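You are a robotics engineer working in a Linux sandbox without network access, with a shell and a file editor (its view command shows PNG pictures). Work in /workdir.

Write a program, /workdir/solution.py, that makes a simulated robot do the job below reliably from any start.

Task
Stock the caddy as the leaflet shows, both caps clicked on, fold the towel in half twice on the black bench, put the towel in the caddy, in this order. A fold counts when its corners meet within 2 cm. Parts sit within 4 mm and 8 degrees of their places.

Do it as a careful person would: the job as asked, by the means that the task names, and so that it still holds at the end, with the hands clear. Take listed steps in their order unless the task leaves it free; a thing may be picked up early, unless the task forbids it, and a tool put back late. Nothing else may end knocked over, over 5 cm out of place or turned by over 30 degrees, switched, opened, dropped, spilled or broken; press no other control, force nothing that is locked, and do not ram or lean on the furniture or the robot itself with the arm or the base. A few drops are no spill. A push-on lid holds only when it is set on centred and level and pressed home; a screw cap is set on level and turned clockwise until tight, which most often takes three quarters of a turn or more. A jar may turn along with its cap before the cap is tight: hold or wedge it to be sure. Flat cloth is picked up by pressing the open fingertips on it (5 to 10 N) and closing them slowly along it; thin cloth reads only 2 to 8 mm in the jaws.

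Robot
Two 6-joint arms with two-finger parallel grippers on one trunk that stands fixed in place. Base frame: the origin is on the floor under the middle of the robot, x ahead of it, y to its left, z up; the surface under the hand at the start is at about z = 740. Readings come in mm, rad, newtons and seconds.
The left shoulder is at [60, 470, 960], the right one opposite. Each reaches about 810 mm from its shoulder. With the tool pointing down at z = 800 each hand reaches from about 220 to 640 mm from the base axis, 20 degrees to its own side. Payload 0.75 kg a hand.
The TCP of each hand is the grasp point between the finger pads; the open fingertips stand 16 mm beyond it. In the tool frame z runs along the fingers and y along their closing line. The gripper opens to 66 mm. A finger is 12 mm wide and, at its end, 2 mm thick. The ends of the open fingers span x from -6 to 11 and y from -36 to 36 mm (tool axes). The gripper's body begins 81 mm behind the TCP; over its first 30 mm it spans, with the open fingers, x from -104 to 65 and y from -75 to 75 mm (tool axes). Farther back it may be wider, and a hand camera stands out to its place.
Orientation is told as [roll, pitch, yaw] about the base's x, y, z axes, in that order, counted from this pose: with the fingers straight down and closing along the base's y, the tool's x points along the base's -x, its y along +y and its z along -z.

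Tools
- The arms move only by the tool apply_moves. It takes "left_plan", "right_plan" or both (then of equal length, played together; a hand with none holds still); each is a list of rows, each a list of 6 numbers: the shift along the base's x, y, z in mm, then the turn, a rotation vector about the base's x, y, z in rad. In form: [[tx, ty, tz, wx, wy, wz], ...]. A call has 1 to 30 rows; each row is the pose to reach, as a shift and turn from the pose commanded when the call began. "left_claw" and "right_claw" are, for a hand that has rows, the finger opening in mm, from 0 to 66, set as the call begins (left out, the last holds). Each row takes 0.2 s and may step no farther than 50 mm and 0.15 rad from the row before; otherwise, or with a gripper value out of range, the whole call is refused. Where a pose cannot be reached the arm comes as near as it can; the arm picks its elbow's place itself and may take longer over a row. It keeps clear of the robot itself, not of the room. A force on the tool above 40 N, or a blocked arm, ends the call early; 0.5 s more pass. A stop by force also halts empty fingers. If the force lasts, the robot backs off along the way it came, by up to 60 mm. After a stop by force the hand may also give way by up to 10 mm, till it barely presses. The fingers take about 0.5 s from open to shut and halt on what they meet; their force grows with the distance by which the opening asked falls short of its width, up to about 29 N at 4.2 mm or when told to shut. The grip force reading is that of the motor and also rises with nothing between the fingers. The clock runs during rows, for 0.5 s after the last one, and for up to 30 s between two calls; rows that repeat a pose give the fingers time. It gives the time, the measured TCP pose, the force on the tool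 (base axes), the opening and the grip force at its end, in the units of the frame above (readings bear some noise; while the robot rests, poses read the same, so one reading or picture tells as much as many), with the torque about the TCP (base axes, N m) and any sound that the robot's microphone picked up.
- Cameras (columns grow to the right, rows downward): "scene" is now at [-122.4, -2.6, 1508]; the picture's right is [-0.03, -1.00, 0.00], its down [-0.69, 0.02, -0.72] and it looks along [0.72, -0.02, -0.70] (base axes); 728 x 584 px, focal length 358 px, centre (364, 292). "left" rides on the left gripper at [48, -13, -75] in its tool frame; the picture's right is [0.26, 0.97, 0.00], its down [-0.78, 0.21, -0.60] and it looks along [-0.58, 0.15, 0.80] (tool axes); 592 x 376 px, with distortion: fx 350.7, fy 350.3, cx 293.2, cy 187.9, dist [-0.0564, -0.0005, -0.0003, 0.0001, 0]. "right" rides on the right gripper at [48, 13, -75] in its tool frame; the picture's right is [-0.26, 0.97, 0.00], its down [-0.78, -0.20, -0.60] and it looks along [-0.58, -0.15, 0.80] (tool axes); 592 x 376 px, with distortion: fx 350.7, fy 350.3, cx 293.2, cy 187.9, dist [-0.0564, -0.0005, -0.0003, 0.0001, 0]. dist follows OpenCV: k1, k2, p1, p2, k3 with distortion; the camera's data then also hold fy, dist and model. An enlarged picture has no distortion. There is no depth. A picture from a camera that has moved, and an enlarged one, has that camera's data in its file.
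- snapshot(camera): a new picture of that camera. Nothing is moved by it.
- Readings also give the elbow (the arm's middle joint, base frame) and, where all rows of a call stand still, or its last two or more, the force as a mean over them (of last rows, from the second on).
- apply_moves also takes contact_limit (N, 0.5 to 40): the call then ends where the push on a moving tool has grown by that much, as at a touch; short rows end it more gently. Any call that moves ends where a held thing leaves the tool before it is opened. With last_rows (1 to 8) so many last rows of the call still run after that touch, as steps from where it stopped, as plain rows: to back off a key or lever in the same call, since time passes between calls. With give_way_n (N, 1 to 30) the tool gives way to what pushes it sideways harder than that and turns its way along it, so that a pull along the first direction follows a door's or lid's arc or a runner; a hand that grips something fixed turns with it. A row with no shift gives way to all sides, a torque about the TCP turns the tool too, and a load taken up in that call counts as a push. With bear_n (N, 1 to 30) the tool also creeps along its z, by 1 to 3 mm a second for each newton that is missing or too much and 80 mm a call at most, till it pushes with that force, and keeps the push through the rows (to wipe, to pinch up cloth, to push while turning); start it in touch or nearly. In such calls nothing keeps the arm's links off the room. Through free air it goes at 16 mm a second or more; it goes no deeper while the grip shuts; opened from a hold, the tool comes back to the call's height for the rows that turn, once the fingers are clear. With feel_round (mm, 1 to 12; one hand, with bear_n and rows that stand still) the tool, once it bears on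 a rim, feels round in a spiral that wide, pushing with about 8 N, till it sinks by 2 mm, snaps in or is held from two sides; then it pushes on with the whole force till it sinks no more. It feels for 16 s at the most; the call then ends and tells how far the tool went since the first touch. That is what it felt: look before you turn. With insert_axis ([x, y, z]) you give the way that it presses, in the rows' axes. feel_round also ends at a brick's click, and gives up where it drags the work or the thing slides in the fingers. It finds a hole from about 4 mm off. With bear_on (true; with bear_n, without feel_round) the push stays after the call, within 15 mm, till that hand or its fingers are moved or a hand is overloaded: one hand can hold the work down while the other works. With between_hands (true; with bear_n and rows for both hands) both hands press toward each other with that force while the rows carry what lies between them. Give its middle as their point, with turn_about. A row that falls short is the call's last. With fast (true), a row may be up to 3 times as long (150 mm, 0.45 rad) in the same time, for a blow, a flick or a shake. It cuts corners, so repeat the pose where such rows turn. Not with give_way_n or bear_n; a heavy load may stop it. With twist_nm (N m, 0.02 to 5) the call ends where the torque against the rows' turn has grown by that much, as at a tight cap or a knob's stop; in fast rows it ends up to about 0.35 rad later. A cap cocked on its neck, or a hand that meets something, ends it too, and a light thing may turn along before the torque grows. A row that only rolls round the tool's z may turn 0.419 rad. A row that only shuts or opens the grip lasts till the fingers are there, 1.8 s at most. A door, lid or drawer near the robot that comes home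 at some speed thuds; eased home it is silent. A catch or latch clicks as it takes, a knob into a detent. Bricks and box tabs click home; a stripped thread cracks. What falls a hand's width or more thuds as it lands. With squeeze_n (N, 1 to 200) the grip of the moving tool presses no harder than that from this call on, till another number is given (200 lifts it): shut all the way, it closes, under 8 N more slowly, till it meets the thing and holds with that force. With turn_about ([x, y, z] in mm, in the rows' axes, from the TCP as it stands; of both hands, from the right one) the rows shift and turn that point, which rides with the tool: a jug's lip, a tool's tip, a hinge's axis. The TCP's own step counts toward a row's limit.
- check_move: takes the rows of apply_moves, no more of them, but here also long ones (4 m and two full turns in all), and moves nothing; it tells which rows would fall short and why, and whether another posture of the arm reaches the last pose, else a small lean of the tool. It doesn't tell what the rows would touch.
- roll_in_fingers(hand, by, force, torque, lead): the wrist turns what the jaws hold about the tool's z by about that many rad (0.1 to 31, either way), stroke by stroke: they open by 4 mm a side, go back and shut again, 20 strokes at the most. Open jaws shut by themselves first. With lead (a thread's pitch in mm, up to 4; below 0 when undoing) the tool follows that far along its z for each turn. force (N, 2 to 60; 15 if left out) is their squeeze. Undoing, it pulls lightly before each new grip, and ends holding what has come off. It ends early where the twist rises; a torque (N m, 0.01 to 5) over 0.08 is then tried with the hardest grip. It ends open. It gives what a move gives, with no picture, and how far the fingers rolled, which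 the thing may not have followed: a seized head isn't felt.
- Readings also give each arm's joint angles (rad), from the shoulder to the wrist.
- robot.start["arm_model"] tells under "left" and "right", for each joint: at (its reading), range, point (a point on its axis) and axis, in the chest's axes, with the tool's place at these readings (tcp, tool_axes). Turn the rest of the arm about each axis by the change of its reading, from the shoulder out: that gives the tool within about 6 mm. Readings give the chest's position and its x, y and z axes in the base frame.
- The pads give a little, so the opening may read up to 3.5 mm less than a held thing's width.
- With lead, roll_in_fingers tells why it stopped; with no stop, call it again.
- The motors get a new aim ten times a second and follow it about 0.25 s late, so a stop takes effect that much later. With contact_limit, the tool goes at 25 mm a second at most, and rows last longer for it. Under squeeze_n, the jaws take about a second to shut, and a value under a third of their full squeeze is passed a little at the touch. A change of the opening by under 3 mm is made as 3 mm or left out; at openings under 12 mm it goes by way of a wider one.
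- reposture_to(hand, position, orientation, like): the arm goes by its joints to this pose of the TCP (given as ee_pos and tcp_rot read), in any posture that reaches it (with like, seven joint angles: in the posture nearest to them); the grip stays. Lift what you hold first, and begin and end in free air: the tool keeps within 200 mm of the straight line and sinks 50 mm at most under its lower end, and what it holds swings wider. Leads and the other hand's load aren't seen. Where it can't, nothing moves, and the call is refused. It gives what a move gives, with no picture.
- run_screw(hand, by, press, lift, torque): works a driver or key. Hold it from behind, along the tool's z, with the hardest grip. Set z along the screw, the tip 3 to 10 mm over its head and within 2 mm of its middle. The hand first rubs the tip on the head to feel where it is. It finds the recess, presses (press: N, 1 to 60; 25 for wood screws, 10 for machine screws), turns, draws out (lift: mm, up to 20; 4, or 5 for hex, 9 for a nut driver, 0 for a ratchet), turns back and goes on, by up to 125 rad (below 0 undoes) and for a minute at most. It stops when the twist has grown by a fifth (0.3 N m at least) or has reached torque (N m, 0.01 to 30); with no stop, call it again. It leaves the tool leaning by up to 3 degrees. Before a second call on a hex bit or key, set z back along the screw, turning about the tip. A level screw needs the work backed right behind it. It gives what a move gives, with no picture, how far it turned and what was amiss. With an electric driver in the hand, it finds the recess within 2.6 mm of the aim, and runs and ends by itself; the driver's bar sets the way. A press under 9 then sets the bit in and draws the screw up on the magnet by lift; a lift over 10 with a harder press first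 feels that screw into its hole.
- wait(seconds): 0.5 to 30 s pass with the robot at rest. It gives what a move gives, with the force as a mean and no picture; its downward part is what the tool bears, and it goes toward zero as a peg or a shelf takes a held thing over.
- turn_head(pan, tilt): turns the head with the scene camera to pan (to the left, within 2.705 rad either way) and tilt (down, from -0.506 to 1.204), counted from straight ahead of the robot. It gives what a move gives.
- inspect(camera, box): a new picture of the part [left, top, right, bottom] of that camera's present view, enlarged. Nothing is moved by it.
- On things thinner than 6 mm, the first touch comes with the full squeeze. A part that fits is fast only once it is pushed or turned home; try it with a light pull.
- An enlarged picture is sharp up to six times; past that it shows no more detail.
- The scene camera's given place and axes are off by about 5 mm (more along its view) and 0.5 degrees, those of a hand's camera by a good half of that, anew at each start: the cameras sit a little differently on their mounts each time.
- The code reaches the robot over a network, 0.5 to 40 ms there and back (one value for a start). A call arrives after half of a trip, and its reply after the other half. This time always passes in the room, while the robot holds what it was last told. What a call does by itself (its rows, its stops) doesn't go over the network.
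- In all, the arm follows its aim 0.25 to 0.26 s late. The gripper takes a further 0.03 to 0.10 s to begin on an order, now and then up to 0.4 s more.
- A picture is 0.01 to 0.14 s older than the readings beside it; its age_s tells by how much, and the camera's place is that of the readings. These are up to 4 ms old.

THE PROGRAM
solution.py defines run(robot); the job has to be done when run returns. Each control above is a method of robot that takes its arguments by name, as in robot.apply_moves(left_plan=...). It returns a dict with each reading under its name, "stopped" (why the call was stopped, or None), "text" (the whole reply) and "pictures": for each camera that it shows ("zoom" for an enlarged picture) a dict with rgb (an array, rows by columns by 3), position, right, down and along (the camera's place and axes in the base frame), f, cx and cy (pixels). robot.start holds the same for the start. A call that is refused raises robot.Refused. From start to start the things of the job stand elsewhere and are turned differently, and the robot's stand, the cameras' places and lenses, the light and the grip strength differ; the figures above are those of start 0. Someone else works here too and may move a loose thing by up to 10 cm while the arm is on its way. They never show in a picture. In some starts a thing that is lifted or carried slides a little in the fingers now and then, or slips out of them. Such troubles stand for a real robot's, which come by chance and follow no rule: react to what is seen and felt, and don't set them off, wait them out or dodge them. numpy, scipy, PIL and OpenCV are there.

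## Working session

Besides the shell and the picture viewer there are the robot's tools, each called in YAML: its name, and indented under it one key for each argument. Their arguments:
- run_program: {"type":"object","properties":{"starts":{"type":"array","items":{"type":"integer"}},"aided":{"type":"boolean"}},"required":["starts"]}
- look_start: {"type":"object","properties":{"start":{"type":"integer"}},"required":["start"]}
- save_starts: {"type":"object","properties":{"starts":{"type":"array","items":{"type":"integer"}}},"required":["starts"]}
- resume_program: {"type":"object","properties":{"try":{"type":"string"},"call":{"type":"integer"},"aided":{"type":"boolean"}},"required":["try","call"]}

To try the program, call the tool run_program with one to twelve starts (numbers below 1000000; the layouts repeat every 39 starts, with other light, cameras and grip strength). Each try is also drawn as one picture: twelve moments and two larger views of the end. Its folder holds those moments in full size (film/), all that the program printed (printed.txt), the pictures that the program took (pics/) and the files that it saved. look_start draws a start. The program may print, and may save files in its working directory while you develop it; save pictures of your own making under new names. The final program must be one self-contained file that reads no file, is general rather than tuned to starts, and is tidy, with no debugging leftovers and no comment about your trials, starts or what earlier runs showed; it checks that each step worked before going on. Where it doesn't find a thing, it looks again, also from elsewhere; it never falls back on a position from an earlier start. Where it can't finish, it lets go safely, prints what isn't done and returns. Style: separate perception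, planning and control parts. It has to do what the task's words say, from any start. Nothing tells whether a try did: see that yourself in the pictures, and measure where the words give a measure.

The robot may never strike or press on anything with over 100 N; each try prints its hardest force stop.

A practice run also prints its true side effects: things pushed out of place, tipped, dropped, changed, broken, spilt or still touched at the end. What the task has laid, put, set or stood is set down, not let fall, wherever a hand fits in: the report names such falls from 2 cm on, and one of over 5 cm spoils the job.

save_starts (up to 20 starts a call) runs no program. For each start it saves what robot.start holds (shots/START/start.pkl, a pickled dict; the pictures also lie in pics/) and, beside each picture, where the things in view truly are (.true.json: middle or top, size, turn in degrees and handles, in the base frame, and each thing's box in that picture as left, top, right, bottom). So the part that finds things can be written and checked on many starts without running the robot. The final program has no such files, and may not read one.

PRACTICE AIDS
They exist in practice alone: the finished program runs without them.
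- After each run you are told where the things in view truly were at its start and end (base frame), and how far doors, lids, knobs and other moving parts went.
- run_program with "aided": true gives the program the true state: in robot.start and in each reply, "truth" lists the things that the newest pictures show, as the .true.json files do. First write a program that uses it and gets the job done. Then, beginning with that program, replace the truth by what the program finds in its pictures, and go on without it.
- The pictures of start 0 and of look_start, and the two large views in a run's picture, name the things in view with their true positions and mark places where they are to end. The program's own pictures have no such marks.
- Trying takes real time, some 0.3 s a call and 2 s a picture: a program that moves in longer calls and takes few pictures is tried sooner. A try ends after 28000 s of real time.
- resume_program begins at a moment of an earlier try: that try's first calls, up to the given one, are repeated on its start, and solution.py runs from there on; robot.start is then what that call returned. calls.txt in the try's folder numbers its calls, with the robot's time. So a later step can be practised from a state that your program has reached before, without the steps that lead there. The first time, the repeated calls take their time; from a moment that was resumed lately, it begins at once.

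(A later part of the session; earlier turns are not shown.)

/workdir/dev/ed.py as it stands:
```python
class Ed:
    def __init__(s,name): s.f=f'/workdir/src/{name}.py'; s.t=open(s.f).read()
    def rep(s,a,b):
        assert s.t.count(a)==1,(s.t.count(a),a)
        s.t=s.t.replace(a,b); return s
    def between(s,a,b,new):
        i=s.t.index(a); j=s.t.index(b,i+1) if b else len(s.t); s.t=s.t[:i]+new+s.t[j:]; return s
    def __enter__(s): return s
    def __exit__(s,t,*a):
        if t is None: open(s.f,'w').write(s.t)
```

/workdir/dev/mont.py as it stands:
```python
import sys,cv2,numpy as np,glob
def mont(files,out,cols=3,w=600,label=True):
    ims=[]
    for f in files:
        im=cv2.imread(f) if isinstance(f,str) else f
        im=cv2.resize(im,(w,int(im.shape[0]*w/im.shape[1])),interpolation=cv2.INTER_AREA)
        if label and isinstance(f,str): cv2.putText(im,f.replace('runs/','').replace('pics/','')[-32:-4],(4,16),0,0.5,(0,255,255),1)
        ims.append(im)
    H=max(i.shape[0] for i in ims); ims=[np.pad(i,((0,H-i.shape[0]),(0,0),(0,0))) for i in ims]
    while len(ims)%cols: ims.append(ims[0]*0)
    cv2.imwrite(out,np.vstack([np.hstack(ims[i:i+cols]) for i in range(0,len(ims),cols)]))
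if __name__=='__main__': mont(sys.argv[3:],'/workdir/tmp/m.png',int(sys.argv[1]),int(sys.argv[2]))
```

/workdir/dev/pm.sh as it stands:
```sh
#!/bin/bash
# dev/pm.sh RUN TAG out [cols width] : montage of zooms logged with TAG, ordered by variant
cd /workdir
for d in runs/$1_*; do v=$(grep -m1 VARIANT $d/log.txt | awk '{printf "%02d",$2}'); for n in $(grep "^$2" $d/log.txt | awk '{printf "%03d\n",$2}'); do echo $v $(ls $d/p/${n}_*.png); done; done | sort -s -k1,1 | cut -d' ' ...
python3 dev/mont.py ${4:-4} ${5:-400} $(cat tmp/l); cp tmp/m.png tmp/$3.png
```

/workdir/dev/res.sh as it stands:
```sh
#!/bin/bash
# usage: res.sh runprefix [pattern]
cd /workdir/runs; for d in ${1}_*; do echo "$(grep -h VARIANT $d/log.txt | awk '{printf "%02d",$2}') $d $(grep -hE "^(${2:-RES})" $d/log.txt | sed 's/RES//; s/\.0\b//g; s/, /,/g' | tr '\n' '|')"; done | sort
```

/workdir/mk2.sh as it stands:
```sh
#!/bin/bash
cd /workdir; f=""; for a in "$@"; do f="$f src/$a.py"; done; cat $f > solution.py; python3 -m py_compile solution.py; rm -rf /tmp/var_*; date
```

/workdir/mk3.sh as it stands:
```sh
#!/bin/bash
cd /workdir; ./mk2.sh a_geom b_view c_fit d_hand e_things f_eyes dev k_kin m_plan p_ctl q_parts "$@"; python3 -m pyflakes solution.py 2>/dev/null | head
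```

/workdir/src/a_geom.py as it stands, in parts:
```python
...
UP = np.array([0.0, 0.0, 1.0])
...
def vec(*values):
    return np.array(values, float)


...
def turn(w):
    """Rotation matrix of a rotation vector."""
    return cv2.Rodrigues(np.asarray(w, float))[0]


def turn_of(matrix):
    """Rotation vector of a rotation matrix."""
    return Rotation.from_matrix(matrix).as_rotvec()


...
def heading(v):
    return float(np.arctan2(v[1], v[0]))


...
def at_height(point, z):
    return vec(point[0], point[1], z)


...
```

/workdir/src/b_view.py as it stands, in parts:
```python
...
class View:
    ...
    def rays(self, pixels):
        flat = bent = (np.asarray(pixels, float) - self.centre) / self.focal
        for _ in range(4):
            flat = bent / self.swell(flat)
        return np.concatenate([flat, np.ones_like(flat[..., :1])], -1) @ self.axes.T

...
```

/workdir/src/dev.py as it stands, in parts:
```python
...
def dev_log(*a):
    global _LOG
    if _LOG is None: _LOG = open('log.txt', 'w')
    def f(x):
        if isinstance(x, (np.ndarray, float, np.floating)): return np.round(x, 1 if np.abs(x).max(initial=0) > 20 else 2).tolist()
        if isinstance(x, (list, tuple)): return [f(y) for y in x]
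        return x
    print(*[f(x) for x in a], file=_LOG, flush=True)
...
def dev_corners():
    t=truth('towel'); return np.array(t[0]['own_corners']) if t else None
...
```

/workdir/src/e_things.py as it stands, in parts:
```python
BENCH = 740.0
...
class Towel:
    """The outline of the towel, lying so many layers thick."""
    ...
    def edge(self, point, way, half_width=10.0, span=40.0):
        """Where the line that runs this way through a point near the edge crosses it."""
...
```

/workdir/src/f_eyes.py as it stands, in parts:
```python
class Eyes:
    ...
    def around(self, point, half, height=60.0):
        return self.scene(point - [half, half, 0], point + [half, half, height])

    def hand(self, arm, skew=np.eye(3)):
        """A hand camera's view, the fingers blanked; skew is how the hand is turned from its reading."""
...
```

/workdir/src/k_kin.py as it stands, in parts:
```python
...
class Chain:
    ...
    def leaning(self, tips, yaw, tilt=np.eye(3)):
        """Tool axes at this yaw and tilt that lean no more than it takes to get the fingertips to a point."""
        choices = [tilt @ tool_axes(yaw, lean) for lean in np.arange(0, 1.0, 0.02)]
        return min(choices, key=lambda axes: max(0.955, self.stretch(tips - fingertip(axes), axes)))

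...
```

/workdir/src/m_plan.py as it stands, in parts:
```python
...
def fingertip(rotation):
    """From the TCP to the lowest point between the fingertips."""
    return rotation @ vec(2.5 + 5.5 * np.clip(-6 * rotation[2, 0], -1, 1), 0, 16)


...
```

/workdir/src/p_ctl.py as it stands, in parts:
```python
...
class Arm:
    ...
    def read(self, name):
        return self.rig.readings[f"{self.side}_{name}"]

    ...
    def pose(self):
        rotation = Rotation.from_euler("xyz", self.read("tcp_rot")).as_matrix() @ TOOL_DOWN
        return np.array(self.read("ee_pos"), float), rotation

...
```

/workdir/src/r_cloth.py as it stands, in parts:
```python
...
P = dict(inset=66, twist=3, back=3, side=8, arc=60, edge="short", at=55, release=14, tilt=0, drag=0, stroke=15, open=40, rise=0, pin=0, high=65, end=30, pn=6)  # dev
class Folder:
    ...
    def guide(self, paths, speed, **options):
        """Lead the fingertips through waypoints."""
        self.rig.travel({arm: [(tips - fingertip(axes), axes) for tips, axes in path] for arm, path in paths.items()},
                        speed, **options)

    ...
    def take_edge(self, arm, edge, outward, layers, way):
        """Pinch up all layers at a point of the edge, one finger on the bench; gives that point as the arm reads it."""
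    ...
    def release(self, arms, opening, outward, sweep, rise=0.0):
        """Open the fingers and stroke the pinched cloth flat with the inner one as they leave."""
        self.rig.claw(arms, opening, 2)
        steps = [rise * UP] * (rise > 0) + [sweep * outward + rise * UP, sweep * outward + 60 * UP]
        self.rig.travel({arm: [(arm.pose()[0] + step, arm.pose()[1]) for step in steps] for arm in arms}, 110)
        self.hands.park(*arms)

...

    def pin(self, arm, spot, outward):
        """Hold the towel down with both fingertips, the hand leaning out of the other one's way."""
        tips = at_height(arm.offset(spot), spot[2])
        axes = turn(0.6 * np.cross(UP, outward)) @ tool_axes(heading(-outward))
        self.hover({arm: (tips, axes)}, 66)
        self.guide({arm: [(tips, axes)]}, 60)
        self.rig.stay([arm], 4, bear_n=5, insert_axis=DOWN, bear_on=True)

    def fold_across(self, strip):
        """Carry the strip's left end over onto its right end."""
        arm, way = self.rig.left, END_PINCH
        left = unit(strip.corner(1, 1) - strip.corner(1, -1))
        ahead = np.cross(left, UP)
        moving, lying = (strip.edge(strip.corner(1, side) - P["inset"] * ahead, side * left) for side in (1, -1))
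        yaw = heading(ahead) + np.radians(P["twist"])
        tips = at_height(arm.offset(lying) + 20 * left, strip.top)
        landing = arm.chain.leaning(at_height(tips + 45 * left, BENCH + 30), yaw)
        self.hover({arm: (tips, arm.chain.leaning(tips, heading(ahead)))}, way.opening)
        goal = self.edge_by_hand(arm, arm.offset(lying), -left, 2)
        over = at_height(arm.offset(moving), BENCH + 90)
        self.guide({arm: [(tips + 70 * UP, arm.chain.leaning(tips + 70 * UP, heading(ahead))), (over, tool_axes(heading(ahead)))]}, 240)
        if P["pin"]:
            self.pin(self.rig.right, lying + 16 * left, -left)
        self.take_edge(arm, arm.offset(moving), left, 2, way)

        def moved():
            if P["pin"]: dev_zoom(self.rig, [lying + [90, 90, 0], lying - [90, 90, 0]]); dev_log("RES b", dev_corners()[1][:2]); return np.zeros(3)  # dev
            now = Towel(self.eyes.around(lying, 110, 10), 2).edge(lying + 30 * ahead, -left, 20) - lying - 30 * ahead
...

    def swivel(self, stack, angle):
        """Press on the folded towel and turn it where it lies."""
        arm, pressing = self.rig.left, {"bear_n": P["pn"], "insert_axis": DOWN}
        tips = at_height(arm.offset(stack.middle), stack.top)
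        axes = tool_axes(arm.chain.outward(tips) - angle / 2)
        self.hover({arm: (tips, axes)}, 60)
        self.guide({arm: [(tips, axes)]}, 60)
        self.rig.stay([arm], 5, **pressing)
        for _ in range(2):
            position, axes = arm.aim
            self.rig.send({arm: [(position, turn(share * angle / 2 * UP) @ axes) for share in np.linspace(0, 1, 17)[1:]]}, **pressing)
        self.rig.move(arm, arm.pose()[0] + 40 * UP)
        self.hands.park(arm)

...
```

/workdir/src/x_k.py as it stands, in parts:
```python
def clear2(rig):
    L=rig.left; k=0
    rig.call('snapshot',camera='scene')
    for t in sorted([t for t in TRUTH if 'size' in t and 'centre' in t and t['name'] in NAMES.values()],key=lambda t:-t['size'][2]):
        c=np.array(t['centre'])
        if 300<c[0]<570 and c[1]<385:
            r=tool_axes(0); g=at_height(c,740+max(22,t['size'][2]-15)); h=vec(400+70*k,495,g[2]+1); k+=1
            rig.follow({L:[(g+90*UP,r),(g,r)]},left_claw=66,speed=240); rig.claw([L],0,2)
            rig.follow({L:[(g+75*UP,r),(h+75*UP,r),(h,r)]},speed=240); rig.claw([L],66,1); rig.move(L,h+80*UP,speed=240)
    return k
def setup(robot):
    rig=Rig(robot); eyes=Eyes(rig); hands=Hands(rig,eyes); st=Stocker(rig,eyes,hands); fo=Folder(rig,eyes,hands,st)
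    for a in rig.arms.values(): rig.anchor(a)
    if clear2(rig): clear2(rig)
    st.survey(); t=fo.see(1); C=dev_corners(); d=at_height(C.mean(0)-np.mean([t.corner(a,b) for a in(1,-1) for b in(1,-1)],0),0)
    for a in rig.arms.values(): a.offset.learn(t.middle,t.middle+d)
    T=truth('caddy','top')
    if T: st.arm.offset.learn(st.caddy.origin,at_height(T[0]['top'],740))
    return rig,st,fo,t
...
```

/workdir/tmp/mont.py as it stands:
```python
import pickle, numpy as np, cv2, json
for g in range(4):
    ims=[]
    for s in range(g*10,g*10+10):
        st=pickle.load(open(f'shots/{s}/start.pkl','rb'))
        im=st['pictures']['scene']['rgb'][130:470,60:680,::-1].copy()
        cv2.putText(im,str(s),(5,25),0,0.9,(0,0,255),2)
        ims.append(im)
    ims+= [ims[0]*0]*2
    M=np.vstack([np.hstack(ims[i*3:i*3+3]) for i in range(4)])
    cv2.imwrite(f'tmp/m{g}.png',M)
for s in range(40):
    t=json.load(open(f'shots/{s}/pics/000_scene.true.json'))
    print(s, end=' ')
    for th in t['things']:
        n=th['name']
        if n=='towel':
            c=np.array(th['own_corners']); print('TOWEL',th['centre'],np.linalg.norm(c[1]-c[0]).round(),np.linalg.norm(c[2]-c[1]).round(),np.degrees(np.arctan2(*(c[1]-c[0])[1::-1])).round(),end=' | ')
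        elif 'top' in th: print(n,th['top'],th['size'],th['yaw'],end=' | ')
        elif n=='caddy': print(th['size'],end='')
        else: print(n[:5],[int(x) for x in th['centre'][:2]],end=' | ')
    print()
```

View /workdir/tmp/m.png

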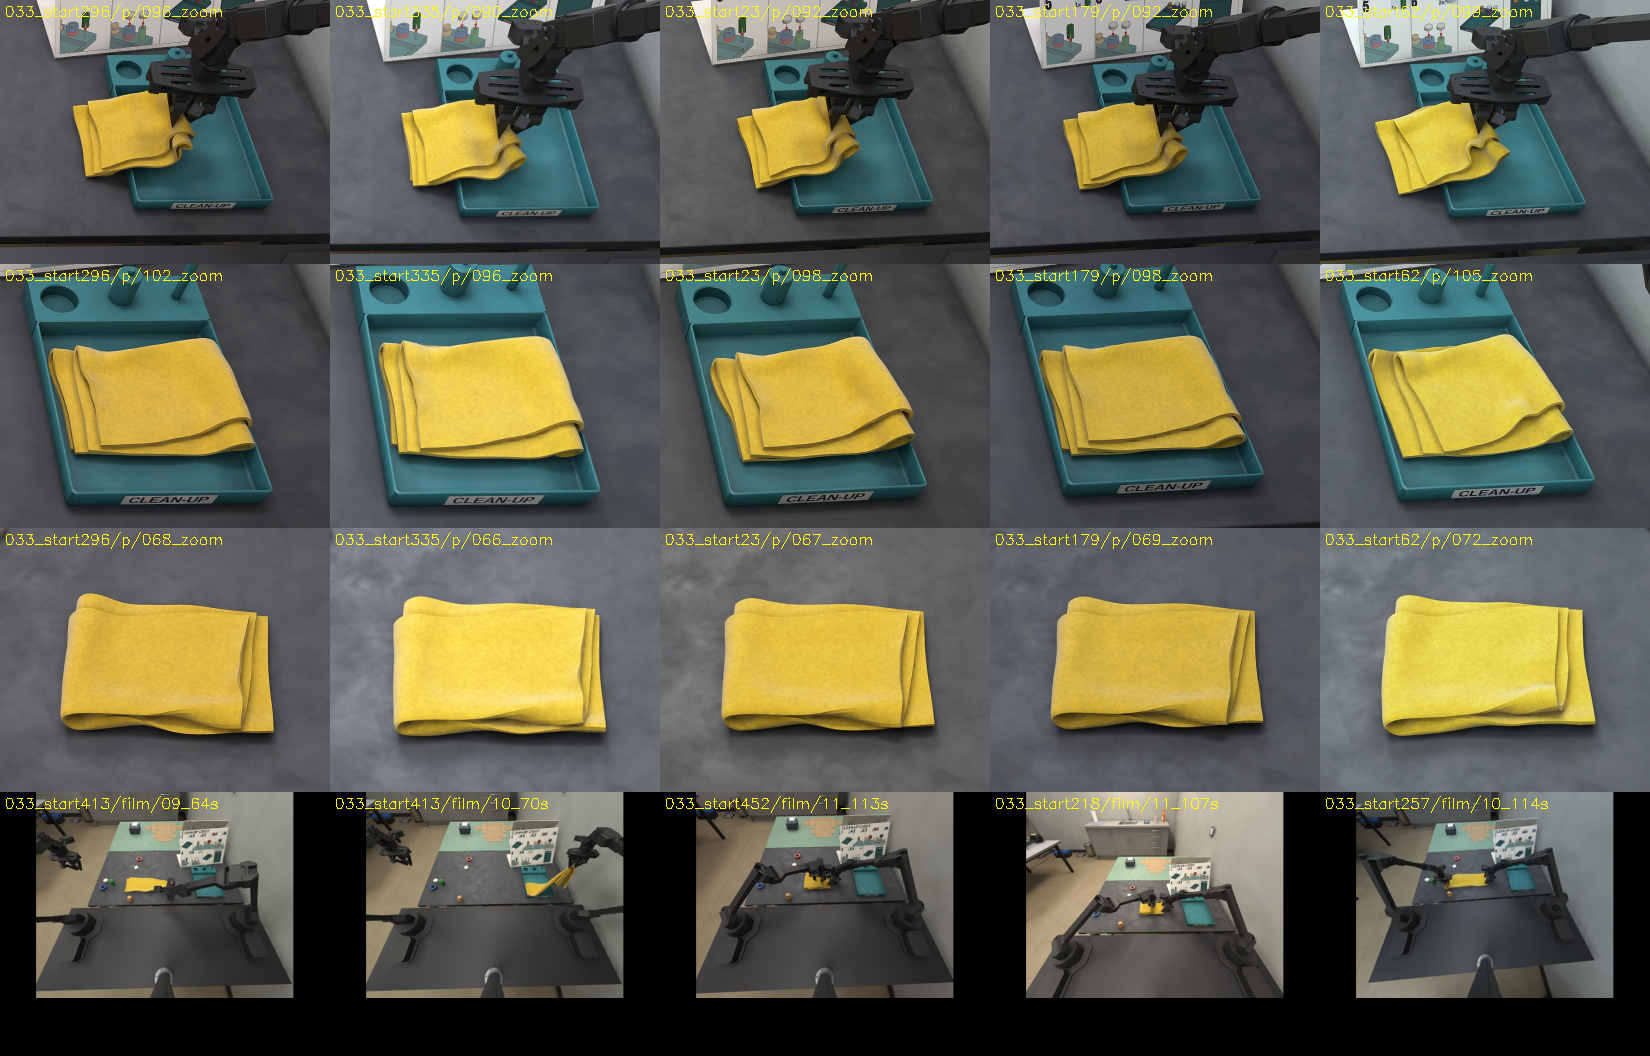

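```bash
cd /workdir
grep -B9 "# 35 " runs/033_start413/log.txt | cut -c1-230; ls runs/033_start413/film; python3 -c "
import cv2
a=[cv2.imread(f) for f in sorted(__import__('glob').glob('runs/033_start413/film/*'))[8:11]]
print(a[0].shape)
h,w=a[0].shape[:2]
import numpy as np
cv2.imwrite('tmp/a.png',np.hstack([cv2.resize(x[int(h*.15):int(h*.6),int(w*.3):],None,fx=1.1,fy=1.1) for x in a]))"
```

```text
 # 27 44.6 apply L [442.8, 147.3, 760.4] F [-2.8, 1.4, 10.9] op 5.8 R [420.4, -223.5, 759.5] F [-3.8, -2.2, 12.8] op 2.9 {'squeeze_n': 6, 'bear_n': 9, 'insert_axis': [0.0, 0.0, -1.0], 'left_claw': 0.0, 'right_claw': 0.0} 
 # 28 45.5 apply L [443.2, 147.1, 760.4] F [-1.9, 0.7, 11.3] op 4.2 R [420.3, -223.5, 759.5] F [-3.1, -0.8, 9.9] op 2.9 {'left_claw': 0.0, 'right_claw': 0.0, 'squeeze_n': 200, 'bear_n': 9, 'insert_axis': [0.0, 0.0, -1.0]} 
 # 29 46.7 apply L [438.1, 148.7, 776.6] F [-1.4, -1.9, -5.0] op 4.2 R [416.3, -226.6, 777.5] F [0.8, 1.0, -4.8] op 2.9  
RES op 4.2 2.9
 # 30 47.4 repos L [443.3, 144.0, 782.2] F [-1.9, -0.7, -3.2] op 4.2 {'hand': 'left'} 
 # 31 48.1 repos R [422.1, -223.3, 779.7] F [-0.2, -0.2, -4.8] op 2.9 {'hand': 'right'} 
 # 32 51.9 apply L [519.0, 304.1, 912.5] F [8.2, -3.9, -1.9] op 3.8 R [518.0, -59.6, 909.6] F [-9.9, -11.5, -1.7] op 2.6  
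 # 33 55.5 apply L [374.0, 301.5, 775.9] F [7.3, 0.3, 18.3] op 3.8 R [361.5, -59.0, 764.3] F [0.7, 1.4, 2.7] op 2.6  
 # 34 56.8 apply L [374.7, 300.5, 777.3] F [0.6, -0.5, 4.2] op 24.0 R [362.2, -59.4, 764.5] F [1.8, 1.1, 5.5] op 23.0 {'left_claw': 24.0, 'right_claw': 24.0} ["left hand out of reach, approached as far as the arm can: row 1 (row 1
 # 35 58.6 apply L [336.1, 303.4, 821.3] F [0.5, -0.8, -5.7] op 24.0 R [338.4, -58.3, 825.3] F [2.4, 8.3, -4.2] op 23.7  
00_0s.png
01_2s.png
02_9s.png
03_21s.png
04_24s.png
05_29s.png
06_35s.png
07_45s.png
08_52s.png
09_64s.png
10_70s.png
11_70s.png
(400, 640, 3)
```

View /workdir/tmp/a.png

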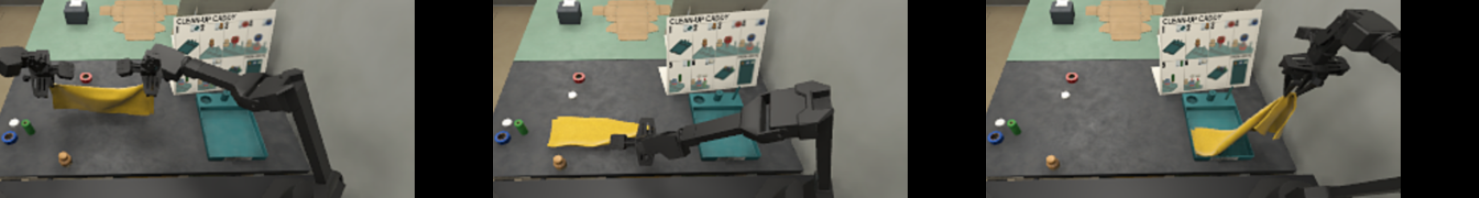

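```bash
cd /workdir && grep -o "left hand out of reach.*" runs/033_start413/log.txt | head -2; python3 - <<'E'
import sys; sys.path.insert(0,'dev')
from ed import Ed
with Ed('r_cloth') as e:
    e.between('    def pin(','    def fold_across','')
    e.between('        over = at_height(arm.offset(moving)','    def swivel','''        self.guide({arm: [(tips + 70 * UP, arm.chain.leaning(tips + 70 * UP, heading(ahead)))]}, 200)
        self.take_edge(arm, arm.offset(moving), left, 2, way)
        moved = Towel(self.eyes.around(lying, 110, 10), 2).edge(lying, -left, 20) - lying
        b0 = dev_corners()[1]  # dev
        position, axes = arm.pose()
        start, end = position + fingertip(axes), at_height(goal + moved + (way.reach + P["back"]) * left + P["side"] * ahead, BENCH + P["low"])
        swing = turn_of(landing @ axes.T)
        path = [(at_height(start + share * (end - start),
                           np.interp(share, [0, 0.15, 0.6, 1], [start[2], BENCH + P["arc"], BENCH + P["arc"], BENCH + P["late"]])),
                 turn(share * swing) @ axes) for share in np.linspace(0.05, 1, 20)]
        self.guide({arm: path}, 100)
        self.eyes.hand(arm); dev_log("PICL", self.rig.calls); b1 = dev_corners()[1]  # dev
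        self.guide({arm: [(end, landing)]}, 60)
        err = arm.pose()[0] + fingertip(landing) - end  # dev
        self.release([arm], 44, -left, 30)
        self.eyes.around(lying, 110, 10); dev_log("RES slide", (b1 - b0)[1], (dev_corners()[1] - b1)[1], "err", err[:2].round())  # dev

''')
    e.rep('pin=0,','late=50, low=30,')
s=open('/workdir/src/x_k.py').read()
s=s.replace("if clear2(rig): clear2(rig)","for _ in range(4):\n        if not clear2(rig): break").replace("300<c[0]<570","270<c[0]<570").replace("h=vec(400+70*k,495,g[2]+1); k+=1","h=vec(330+65*(CL[0]%4),500+65*(CL[0]//4),g[2]+1); k+=1; CL[0]+=1").replace("def clear2","CL=[0]\ndef clear2")
open('/workdir/src/x_k.py','w').write(s)
E
cat > src/x_v.py <<'E'
F=[dict(arc=70,late=55),dict(arc=90,late=70),dict(arc=110,late=55),dict(arc=70,late=70,low=38)]
B=dict(at=75,release=26,side=4,twist=0,inset=80,back=-3,low=30)
R={'STACK.reach':60,'STACK.force':16}
S=[R,{**R,'tilt':-15},{**R,'STACK.tilt':.4},{**R,'STACK.sweep':28},{**R,'high':50},{**R,'at':62},{'tilt':-15},{'STACK.tilt':.42},{'STACK.tilt':.42,'tilt':-15},{'STACK.sweep':30},{'STACK.reach':64,'STACK.force':12},{**R,'high':90}]
VARS=[{**B,**F[i%4],**s} for i,s in enumerate(S)]
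E
./mk3.sh r_cloth x_v x_j x_k; rm -rf /tmp/var_k
```

```text
left hand out of reach, approached as far as the arm can: row 1 (row 1: the arm can't take that pose from this posture; short by 0.0 mm and 0.07 rad)"]
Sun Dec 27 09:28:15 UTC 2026
```

run_program:
  starts: [23,62,101,140,179,218,257,296,335,374,413,452]
  aided: true

```text
start 23: the program ran to its end; ended at 176 s after 102 calls; force stops 0; side effects: none; picture: runs/034_start23/film.png
truly, at the start (base frame, mm): round brush middle [291.0, 258.0, 768.0], turned -108.0 degrees; red tape roll middle [744.0, 230.0, 749.0], turned -55.0 degrees; blue tape roll middle [450.0, 245.0, 749.0], turned 56.0 degrees; waste bag roll middle [440.0, 438.0, 770.0], turned -33.0 degrees; peg cap middle [629.0, 247.0, 748.0], turned -99.0 degrees; peg cap middle [562.0, 209.0, 748.0], turned -4.0 degrees; towel middle [432.0, -39.0, 743.0], its own corners [[295.0, 180.0, 743.0], [267.0, -221.0, 743.0], [563.0, -251.0, 743.0], [590.0, 150.0, 743.0]], 100% lying open; black bench top [564.0, -30.0, 740.0], turned 0.0 degrees; caddy top [410.0, -375.0, 744.0], turned -90.0 degrees; caddy middle [448.0, -375.0, 790.0], turned -90.0 degrees
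truly, at the end (base frame, mm): round brush middle [333.0, 503.0, 768.0], turned -106.0 degrees; red tape roll middle [744.0, 230.0, 749.0], turned -55.0 degrees; blue tape roll middle [398.0, 503.0, 749.0], turned 60.0 degrees; waste bag roll middle [440.0, 422.0, 770.0], turned -31.0 degrees; peg cap middle [629.0, 247.0, 748.0], turned -99.0 degrees; peg cap middle [467.0, 498.0, 748.0], turned -11.0 degrees; towel middle [410.0, -397.0, 761.0], its own corners [[356.0, -297.0, 763.0], [353.0, -308.0, 747.0], [345.0, -305.0, 752.0], [360.0, -277.0, 756.0]], 26% lying open; black bench top [564.0, -30.0, 740.0], turned 0.0 degrees; caddy top [410.0, -375.0, 744.0], turned -90.0 degrees; caddy middle [448.0, -375.0, 790.0], turned -90.0 degrees

start 62: the program ran to its end; ended at 177 s after 104 calls; force stops 0; side effects: none; picture: runs/034_start62/film.png
truly, at the start (base frame, mm): round brush middle [291.0, 258.0, 768.0], turned -108.0 degrees; red tape roll middle [744.0, 230.0, 749.0], turned -55.0 degrees; blue tape roll middle [450.0, 245.0, 749.0], turned 56.0 degrees; waste bag roll middle [440.0, 438.0, 770.0], turned -33.0 degrees; peg cap middle [629.0, 247.0, 748.0], turned -99.0 degrees; peg cap middle [562.0, 209.0, 748.0], turned -4.0 degrees; towel middle [432.0, -39.0, 743.0], its own corners [[295.0, 180.0, 743.0], [267.0, -221.0, 743.0], [563.0, -251.0, 743.0], [590.0, 150.0, 743.0]], 100% lying open; black bench top [564.0, -30.0, 740.0], turned 0.0 degrees; caddy top [410.0, -375.0, 744.0], turned -90.0 degrees; caddy middle [448.0, -375.0, 790.0], turned -90.0 degrees; leaflet middle [750.0, -371.0, 873.0], turned -83.0 degrees
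truly, at the end (base frame, mm): round brush middle [335.0, 502.0, 768.0], turned -106.0 degrees; red tape roll middle [744.0, 230.0, 749.0], turned -55.0 degrees; blue tape roll middle [400.0, 501.0, 749.0], turned 59.0 degrees; waste bag roll middle [440.0, 424.0, 770.0], turned -30.0 degrees; peg cap middle [629.0, 247.0, 748.0], turned -99.0 degrees; peg cap middle [468.0, 508.0, 748.0], turned -1.0 degrees; towel middle [403.0, -381.0, 757.0], its own corners [[333.0, -291.0, 763.0], [352.0, -282.0, 747.0], [348.0, -278.0, 753.0], [331.0, -277.0, 758.0]], 28% lying open; black bench top [564.0, -30.0, 740.0], turned 0.0 degrees; caddy top [410.0, -375.0, 744.0], turned -90.0 degrees; caddy middle [447.0, -375.0, 790.0], turned -90.0 degrees

start 101: the program ran to its end; ended at 174 s after 102 calls; force stops 0; side effects: none; picture: runs/034_start101/film.png
truly, at the start (base frame, mm): round brush middle [291.0, 258.0, 768.0], turned -108.0 degrees; red tape roll middle [744.0, 230.0, 749.0], turned -55.0 degrees; blue tape roll middle [450.0, 245.0, 749.0], turned 56.0 degrees; waste bag roll middle [440.0, 438.0, 770.0], turned -33.0 degrees; peg cap middle [629.0, 247.0, 748.0], turned -99.0 degrees; peg cap middle [562.0, 209.0, 748.0], turned -4.0 degrees; towel middle [432.0, -39.0, 743.0], its own corners [[295.0, 180.0, 743.0], [267.0, -221.0, 743.0], [563.0, -251.0, 743.0], [590.0, 150.0, 743.0]], 100% lying open; black bench top [564.0, -30.0, 740.0], turned 0.0 degrees; caddy top [410.0, -375.0, 744.0], turned -90.0 degrees
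truly, at the end (base frame, mm): round brush middle [335.0, 501.0, 768.0], turned -105.0 degrees; red tape roll middle [744.0, 230.0, 749.0], turned -55.0 degrees; blue tape roll middle [400.0, 499.0, 749.0], turned 58.0 degrees; waste bag roll middle [440.0, 426.0, 770.0], turned -30.0 degrees; peg cap middle [629.0, 247.0, 748.0], turned -99.0 degrees; peg cap middle [462.0, 506.0, 748.0], turned -6.0 degrees; towel middle [415.0, -396.0, 761.0], its own corners [[348.0, -308.0, 764.0], [348.0, -318.0, 747.0], [339.0, -313.0, 752.0], [338.0, -295.0, 758.0]], 25% lying open; black bench top [564.0, -30.0, 740.0], turned 0.0 degrees; caddy top [410.0, -375.0, 744.0], turned -90.0 degrees; caddy middle [448.0, -375.0, 790.0], turned -90.0 degrees

start 140: the program ran to its end; ended at 211 s after 118 calls; force stops 1, the hardest at 40 N; side effects: none; picture: runs/034_start140/film.png
truly, at the start (base frame, mm): round brush middle [291.0, 258.0, 768.0], turned -108.0 degrees; red tape roll middle [744.0, 230.0, 749.0], turned -55.0 degrees; blue tape roll middle [450.0, 245.0, 749.0], turned 56.0 degrees; waste bag roll middle [440.0, 438.0, 770.0], turned -33.0 degrees; peg cap middle [629.0, 247.0, 748.0], turned -99.0 degrees; peg cap middle [562.0, 209.0, 748.0], turned -4.0 degrees; towel middle [432.0, -39.0, 743.0], its own corners [[295.0, 180.0, 743.0], [267.0, -221.0, 743.0], [563.0, -251.0, 743.0], [590.0, 150.0, 743.0]], 100% lying open; black bench top [564.0, -30.0, 740.0], turned 0.0 degrees; caddy top [410.0, -375.0, 744.0], turned -90.0 degrees; caddy middle [448.0, -375.0, 790.0], turned -90.0 degrees
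truly, at the end (base frame, mm): round brush middle [332.0, 494.0, 768.0], turned -112.0 degrees; red tape roll middle [744.0, 230.0, 749.0], turned -55.0 degrees; blue tape roll middle [476.0, 156.0, 749.0], turned 65.0 degrees; waste bag roll middle [439.0, 424.0, 770.0], turned -32.0 degrees; peg cap middle [629.0, 247.0, 748.0], turned -99.0 degrees; peg cap middle [466.0, 500.0, 748.0], turned -3.0 degrees; towel middle [403.0, -397.0, 761.0], its own corners [[327.0, -305.0, 764.0], [340.0, -314.0, 747.0], [333.0, -311.0, 752.0], [337.0, -296.0, 762.0]], 24% lying open; black bench top [564.0, -30.0, 740.0], turned 0.0 degrees; caddy top [410.0, -375.0, 744.0], turned -90.0 degrees; caddy middle [448.0, -375.0, 790.0], turned -90.0 degrees

start 179: the program ran to its end; ended at 174 s after 101 calls; force stops 0; side effects: none; picture: runs/034_start179/film.png
truly, at the start (base frame, mm): round brush middle [291.0, 258.0, 768.0], turned -108.0 degrees; red tape roll middle [744.0, 230.0, 749.0], turned -55.0 degrees; blue tape roll middle [450.0, 245.0, 749.0], turned 56.0 degrees; waste bag roll middle [440.0, 438.0, 770.0], turned -33.0 degrees; peg cap middle [629.0, 247.0, 748.0], turned -99.0 degrees; peg cap middle [562.0, 209.0, 748.0], turned -4.0 degrees; towel middle [432.0, -39.0, 743.0], its own corners [[295.0, 180.0, 743.0], [267.0, -221.0, 743.0], [563.0, -251.0, 743.0], [590.0, 150.0, 743.0]], 100% lying open; black bench top [564.0, -30.0, 740.0], turned 0.0 degrees; caddy top [410.0, -375.0, 744.0], turned -90.0 degrees; caddy middle [448.0, -375.0, 790.0], turned -90.0 degrees
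truly, at the end (base frame, mm): round brush middle [332.0, 504.0, 768.0], turned -108.0 degrees; red tape roll middle [744.0, 230.0, 749.0], turned -55.0 degrees; blue tape roll middle [394.0, 528.0, 749.0], turned 51.0 degrees; waste bag roll middle [440.0, 426.0, 770.0], turned -32.0 degrees; peg cap middle [629.0, 247.0, 748.0], turned -99.0 degrees; peg cap middle [465.0, 501.0, 748.0], turned -5.0 degrees; towel middle [411.0, -392.0, 759.0], its own corners [[349.0, -300.0, 764.0], [351.0, -303.0, 747.0], [343.0, -297.0, 752.0], [347.0, -288.0, 758.0]], 25% lying open; black bench top [564.0, -30.0, 740.0], turned 0.0 degrees; caddy top [410.0, -375.0, 744.0], turned -90.0 degrees; caddy middle [448.0, -375.0, 790.0], turned -90.0 degrees

start 218: the program ran to its end; ended at 171 s after 99 calls; force stops 0; side effects: none; picture: runs/034_start218/film.png
truly, at the start (base frame, mm): round brush middle [291.0, 258.0, 768.0], turned -108.0 degrees; red tape roll middle [744.0, 230.0, 749.0], turned -55.0 degrees; blue tape roll middle [450.0, 245.0, 749.0], turned 56.0 degrees; waste bag roll middle [440.0, 438.0, 770.0], turned -33.0 degrees; peg cap middle [629.0, 247.0, 748.0], turned -99.0 degrees; peg cap middle [562.0, 209.0, 748.0], turned -4.0 degrees; towel middle [432.0, -39.0, 743.0], its own corners [[295.0, 180.0, 743.0], [267.0, -221.0, 743.0], [563.0, -251.0, 743.0], [590.0, 150.0, 743.0]], 100% lying open; black bench top [564.0, -30.0, 740.0], turned 0.0 degrees; caddy top [410.0, -375.0, 744.0], turned -90.0 degrees; caddy middle [448.0, -375.0, 790.0], turned -90.0 degrees
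truly, at the end (base frame, mm): round brush middle [333.0, 508.0, 768.0], turned -107.0 degrees; red tape roll middle [744.0, 230.0, 749.0], turned -55.0 degrees; blue tape roll middle [399.0, 501.0, 749.0], turned 58.0 degrees; waste bag roll middle [440.0, 422.0, 770.0], turned -29.0 degrees; peg cap middle [629.0, 247.0, 748.0], turned -99.0 degrees; peg cap middle [470.0, 503.0, 748.0], turned -1.0 degrees; towel middle [417.0, -384.0, 757.0], its own corners [[344.0, -300.0, 760.0], [384.0, -273.0, 769.0], [359.0, -289.0, 751.0], [347.0, -286.0, 756.0]], 28% lying open; black bench top [564.0, -30.0, 740.0], turned 0.0 degrees; caddy top [410.0, -375.0, 744.0], turned -90.0 degrees; caddy middle [448.0, -375.0, 790.0], turned -90.0 degrees

start 257: the program ran to its end; ended at 187 s after 112 calls; force stops 0; side effects: none; picture: runs/034_start257/film.png
truly, at the start (base frame, mm): round brush middle [291.0, 258.0, 768.0], turned -108.0 degrees; red tape roll middle [744.0, 230.0, 749.0], turned -55.0 degrees; blue tape roll middle [450.0, 245.0, 749.0], turned 56.0 degrees; waste bag roll middle [440.0, 438.0, 770.0], turned -33.0 degrees; peg cap middle [629.0, 247.0, 748.0], turned -99.0 degrees; peg cap middle [562.0, 209.0, 748.0], turned -4.0 degrees; towel middle [432.0, -39.0, 743.0], its own corners [[295.0, 180.0, 743.0], [267.0, -221.0, 743.0], [563.0, -251.0, 743.0], [590.0, 150.0, 743.0]], 100% lying open; black bench top [564.0, -30.0, 740.0], turned 0.0 degrees; caddy top [410.0, -375.0, 744.0], turned -90.0 degrees; caddy middle [448.0, -375.0, 790.0], turned -90.0 degrees
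truly, at the end (base frame, mm): round brush middle [332.0, 503.0, 768.0], turned -107.0 degrees; red tape roll middle [744.0, 230.0, 749.0], turned -55.0 degrees; blue tape roll middle [522.0, 500.0, 749.0], turned 60.0 degrees; waste bag roll middle [440.0, 423.0, 770.0], turned -30.0 degrees; peg cap middle [629.0, 247.0, 748.0], turned -99.0 degrees; peg cap middle [462.0, 498.0, 748.0], turned -5.0 degrees; towel middle [418.0, -394.0, 760.0], its own corners [[343.0, -303.0, 761.0], [362.0, -318.0, 747.0], [350.0, -308.0, 750.0], [342.0, -288.0, 754.0]], 26% lying open; black bench top [564.0, -30.0, 740.0], turned 0.0 degrees; caddy top [410.0, -375.0, 744.0], turned -90.0 degrees; caddy middle [447.0, -375.0, 790.0], turned -90.0 degrees

start 296: the program ran to its end; ended at 217 s after 123 calls; force stops 1, the hardest at 40 N; side effects: none; picture: runs/034_start296/film.png
truly, at the start (base frame, mm): round brush middle [291.0, 258.0, 768.0], turned -108.0 degrees; red tape roll middle [744.0, 230.0, 749.0], turned -55.0 degrees; blue tape roll middle [450.0, 245.0, 749.0], turned 56.0 degrees; waste bag roll middle [440.0, 438.0, 770.0], turned -33.0 degrees; peg cap middle [629.0, 247.0, 748.0], turned -99.0 degrees; peg cap middle [562.0, 209.0, 748.0], turned -4.0 degrees; towel middle [432.0, -39.0, 743.0], its own corners [[295.0, 180.0, 743.0], [267.0, -221.0, 743.0], [563.0, -251.0, 743.0], [590.0, 150.0, 743.0]], 100% lying open; black bench top [564.0, -30.0, 740.0], turned 0.0 degrees; caddy top [410.0, -375.0, 744.0], turned -90.0 degrees; caddy middle [448.0, -375.0, 790.0], turned -90.0 degrees
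truly, at the end (base frame, mm): round brush middle [333.0, 496.0, 768.0], turned -112.0 degrees; red tape roll middle [744.0, 230.0, 749.0], turned -55.0 degrees; blue tape roll middle [468.0, 156.0, 749.0], turned 46.0 degrees; waste bag roll middle [440.0, 424.0, 770.0], turned -31.0 degrees; peg cap middle [629.0, 247.0, 748.0], turned -99.0 degrees; peg cap middle [466.0, 502.0, 748.0], turned -6.0 degrees; towel middle [411.0, -398.0, 760.0], its own corners [[334.0, -312.0, 756.0], [363.0, -313.0, 747.0], [364.0, -299.0, 747.0], [326.0, -303.0, 747.0]], 26% lying open; black bench top [564.0, -30.0, 740.0], turned 0.0 degrees; caddy top [410.0, -375.0, 744.0], turned -90.0 degrees; caddy middle [448.0, -375.0, 790.0], turned -90.0 degrees

start 335: the program ran to its end; ended at 185 s after 108 calls; force stops 0; side effects: none; picture: runs/034_start335/film.png
truly, at the start (base frame, mm): round brush middle [291.0, 258.0, 768.0], turned -108.0 degrees; red tape roll middle [744.0, 230.0, 749.0], turned -55.0 degrees; blue tape roll middle [450.0, 245.0, 749.0], turned 56.0 degrees; waste bag roll middle [440.0, 438.0, 770.0], turned -33.0 degrees; peg cap middle [629.0, 247.0, 748.0], turned -99.0 degrees; peg cap middle [562.0, 209.0, 748.0], turned -4.0 degrees; towel middle [432.0, -39.0, 743.0], its own corners [[295.0, 180.0, 743.0], [267.0, -221.0, 743.0], [563.0, -251.0, 743.0], [590.0, 150.0, 743.0]], 100% lying open; black bench top [564.0, -30.0, 740.0], turned 0.0 degrees; caddy top [410.0, -375.0, 744.0], turned -90.0 degrees; caddy middle [448.0, -375.0, 790.0], turned -90.0 degrees
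truly, at the end (base frame, mm): round brush middle [335.0, 502.0, 768.0], turned -107.0 degrees; red tape roll middle [744.0, 230.0, 749.0], turned -55.0 degrees; blue tape roll middle [528.0, 501.0, 749.0], turned 58.0 degrees; waste bag roll middle [440.0, 423.0, 770.0], turned -30.0 degrees; peg cap middle [629.0, 247.0, 748.0], turned -99.0 degrees; peg cap middle [466.0, 502.0, 748.0], turned -6.0 degrees; towel middle [415.0, -385.0, 757.0], its own corners [[352.0, -299.0, 764.0], [369.0, -273.0, 753.0], [358.0, -283.0, 753.0], [352.0, -283.0, 759.0]], 27% lying open; black bench top [564.0, -30.0, 740.0], turned 0.0 degrees; caddy top [410.0, -375.0, 744.0], turned -90.0 degrees; caddy middle [448.0, -375.0, 790.0], turned -90.0 degrees

start 374: the program ran to its end; ended at 215 s after 117 calls; force stops 0; side effects: none; picture: runs/034_start374/film.png
truly, at the start (base frame, mm): round brush middle [291.0, 258.0, 768.0], turned -108.0 degrees; red tape roll middle [744.0, 230.0, 749.0], turned -55.0 degrees; blue tape roll middle [450.0, 245.0, 749.0], turned 56.0 degrees; waste bag roll middle [440.0, 438.0, 770.0], turned -33.0 degrees; peg cap middle [629.0, 247.0, 748.0], turned -99.0 degrees; peg cap middle [562.0, 209.0, 748.0], turned -4.0 degrees; towel middle [432.0, -39.0, 743.0], its own corners [[295.0, 180.0, 743.0], [267.0, -221.0, 743.0], [563.0, -251.0, 743.0], [590.0, 150.0, 743.0]], 100% lying open; black bench top [564.0, -30.0, 740.0], turned 0.0 degrees; caddy top [410.0, -375.0, 744.0], turned -90.0 degrees; caddy middle [448.0, -375.0, 790.0], turned -90.0 degrees
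truly, at the end (base frame, mm): round brush middle [331.0, 492.0, 768.0], turned -109.0 degrees; red tape roll middle [744.0, 230.0, 749.0], turned -55.0 degrees; blue tape roll middle [401.0, 567.0, 749.0], turned 60.0 degrees; waste bag roll middle [440.0, 423.0, 770.0], turned -31.0 degrees; peg cap middle [629.0, 247.0, 748.0], turned -99.0 degrees; peg cap middle [465.0, 499.0, 748.0], turned -5.0 degrees; towel middle [407.0, -387.0, 758.0], its own corners [[322.0, -309.0, 761.0], [350.0, -296.0, 747.0], [338.0, -295.0, 752.0], [327.0, -284.0, 757.0]], 27% lying open; black bench top [564.0, -30.0, 740.0], turned 0.0 degrees; caddy top [410.0, -375.0, 744.0], turned -90.0 degrees; caddy middle [448.0, -375.0, 790.0], turned -90.0 degrees

start 413: the program ran to its end; ended at 185 s after 110 calls; force stops 1, the hardest at 40 N; side effects: none; picture: runs/034_start413/film.png
truly, at the start (base frame, mm): round brush middle [291.0, 258.0, 768.0], turned -108.0 degrees; red tape roll middle [744.0, 230.0, 749.0], turned -55.0 degrees; blue tape roll middle [450.0, 245.0, 749.0], turned 56.0 degrees; waste bag roll middle [440.0, 438.0, 770.0], turned -33.0 degrees; peg cap middle [629.0, 247.0, 748.0], turned -99.0 degrees; peg cap middle [562.0, 209.0, 748.0], turned -4.0 degrees; towel middle [432.0, -39.0, 743.0], its own corners [[295.0, 180.0, 743.0], [267.0, -221.0, 743.0], [563.0, -251.0, 743.0], [590.0, 150.0, 743.0]], 100% lying open; black bench top [564.0, -30.0, 740.0], turned 0.0 degrees; caddy top [410.0, -375.0, 744.0], turned -90.0 degrees; caddy middle [448.0, -375.0, 790.0], turned -90.0 degrees
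truly, at the end (base frame, mm): round brush middle [297.0, 501.0, 768.0], turned -95.0 degrees; red tape roll middle [744.0, 230.0, 749.0], turned -55.0 degrees; blue tape roll middle [523.0, 493.0, 749.0], turned 57.0 degrees; waste bag roll middle [355.0, 513.0, 756.0], turned -106.0 degrees; peg cap middle [629.0, 247.0, 748.0], turned -99.0 degrees; peg cap middle [462.0, 496.0, 748.0], turned -12.0 degrees; towel middle [411.0, -385.0, 758.0], its own corners [[333.0, -304.0, 764.0], [346.0, -298.0, 747.0], [336.0, -296.0, 752.0], [333.0, -286.0, 758.0]], 26% lying open; black bench top [564.0, -30.0, 740.0], turned 0.0 degrees; caddy top [410.0, -375.0, 744.0], turned -90.0 degrees; caddy middle [448.0, -375.0, 790.0], turned -90.0 degrees

start 452: the program ran to its end; ended at 172 s after 98 calls; force stops 0; side effects: none; picture: runs/034_start452/film.png
truly, at the start (base frame, mm): round brush middle [291.0, 258.0, 768.0], turned -108.0 degrees; red tape roll middle [744.0, 230.0, 749.0], turned -55.0 degrees; blue tape roll middle [450.0, 245.0, 749.0], turned 56.0 degrees; waste bag roll middle [440.0, 438.0, 770.0], turned -33.0 degrees; peg cap middle [629.0, 247.0, 748.0], turned -99.0 degrees; peg cap middle [562.0, 209.0, 748.0], turned -4.0 degrees; towel middle [432.0, -39.0, 743.0], its own corners [[295.0, 180.0, 743.0], [267.0, -221.0, 743.0], [563.0, -251.0, 743.0], [590.0, 150.0, 743.0]], 100% lying open; black bench top [564.0, -30.0, 740.0], turned 0.0 degrees; caddy top [410.0, -375.0, 744.0], turned -90.0 degrees; caddy middle [448.0, -375.0, 790.0], turned -90.0 degrees
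truly, at the end (base frame, mm): round brush middle [332.0, 504.0, 768.0], turned -107.0 degrees; red tape roll middle [744.0, 230.0, 749.0], turned -55.0 degrees; blue tape roll middle [398.0, 500.0, 749.0], turned 57.0 degrees; waste bag roll middle [440.0, 420.0, 770.0], turned -31.0 degrees; peg cap middle [629.0, 247.0, 748.0], turned -99.0 degrees; peg cap middle [465.0, 500.0, 748.0], turned -3.0 degrees; towel middle [417.0, -386.0, 758.0], its own corners [[349.0, -300.0, 765.0], [365.0, -277.0, 747.0], [352.0, -291.0, 753.0], [348.0, -286.0, 759.0]], 26% lying open; black bench top [564.0, -30.0, 740.0], turned 0.0 degrees; caddy top [410.0, -375.0, 744.0], turned -90.0 degrees; caddy middle [448.0, -375.0, 790.0], turned -90.0 degrees
```

```bash
cd /workdir; dev/res.sh 034 | sed 's/| op [0-9.]* [0-9.]*|/|/; s/034_start//'; dev/pm.sh 034 PIC2 m2; dev/pm.sh 034 PIC3 m3; dev/pm.sh 034 PICL ml
```

```text
00 452  70 55 60 16| F1 [8,-13] [4,-11]| op 6.2| slide 0 0 err [-0,0]| F2 24 [[-5,-17],[5,-11],[3,-24]]| TW 23 [[-1,-13],[6,-10],[3,-23]]| op 11.9| T 28 [[16,23],[13,14],[17,9]]|
01 257  90 70 60 16 -15| F1 [12,-14] [7,-13]| op 6| slide 0 0 err [1,-1]| F2 37 [[4,-24],[7,-12],[11,-35]]| TW 35 [[4,-22],[5,-13],[5,-35]]| op 13.9| T 36 [[19,-15],[12,-10],[20,-30]]|
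02 179  110 55 60 16 0.4| F1 [7,-13] [4,-10]| op 6.1| slide 0 0 err [-0,-0]| F2 28 [[-11,-22],[5,-11],[-4,-28]]| TW 26 [[-8,-15],[4,-10],[-8,-25]]| op 13.6| T 16 [[2,-3],[8,-6],[4,-15]]|
03 101  38 70 70 60 16 28| F1 [28,-9] [6,-10]| op 9.9| slide 0 0 err [-0,-1]| F2 33 [[-17,-22],[7,-10],[2,-33]]| TW 31 [[-13,-15],[6,-11],[-1,-31]]| op 12.2| T 25 [[0,-10],[9,-5],[10,-23]]|
04 218  70 55 60 16 50| F1 [7,-14] [6,-10]| op 6.4| slide 0 0 err [0,-1]| F2 24 [[12,-8],[6,-10],[15,-19]]| TW 23 [[15,-8],[5,-10],[12,-20]]| op 12| T 48 [[40,27],[25,16],[37,13]]|
05 140  62 90 70 60 16| F1 [1,-10] [7,-9]| op 6.1| slide 0 0 err [0,-2]| F2 30 [[10,-16],[7,-10],[2,-30]]| TW 24 [[9,-12],[6,-9],[-4,-24]]| op 12| T 18 [[13,-9],[7,-3],[3,-18]]|
06 413  110 55 -15| F1 [9,-11] [7,-8]| op 6.7| slide 0 0 err [-1,-1]| F2 22 [[-2,-14],[7,-8],[6,-21]]| TW 22 [[3,-10],[7,-9],[5,-21]]| op 9| T 18 [[13,6],[10,-2],[13,-12]]|
07 374  38 70 70 0.42| F1 [6,-12] [8,-11]| op 6.2| slide 0 0 err [1,-2]| F2 31 [[13,-14],[8,-10],[16,-27]]| TW 32 [[15,-13],[8,-11],[13,-29]]| op 8.7| T 31 [[28,13],[12,-1],[23,-12]]|
08 62  70 55 0.42 -15| F1 [8,-15] [5,-13]| op 6.7| slide 0 0 err [-1,1]| F2 25 [[14,-11],[4,-13],[19,-16]]| TW 25 [[18,-9],[3,-13],[18,-18]]| op 9.7| T 22 [[19,9],[4,-4],[21,-5]]|
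09 23  90 70 30| F1 [21,-10] [6,-10]| op 5.9| slide 0 0 err [0,-3]| F2 52 [[-19,-23],[6,-10],[-27,-45]]| TW 50 [[-18,-18],[5,-11],[-32,-38]]| op 12.2| T 32 [[-3,-11],[8,-3],[-7,-31]]|
10 335  110 55 64 12| F1 [10,-11] [8,-9]| op 7.2| slide 0 0 err [-1,-0]| F2 21 [[-1,-12],[8,-9],[5,-20]]| TW 20 [[3,-8],[7,-11],[3,-20]]| op 11.6| T 31 [[17,26],[11,10],[17,10]]|
11 296  38 70 70 60 16 90| F1 [17,-19] [32,-23]| op 7| slide 0 0 err [0,-0]| F2 37 [[19,-16],[2,-17],[35,-11]]| TW 42 [[20,-14],[-6,-13],[36,-17]]| op 15.8| T 38 [[29,-1],[-1,-14],[37,-10]]|
```

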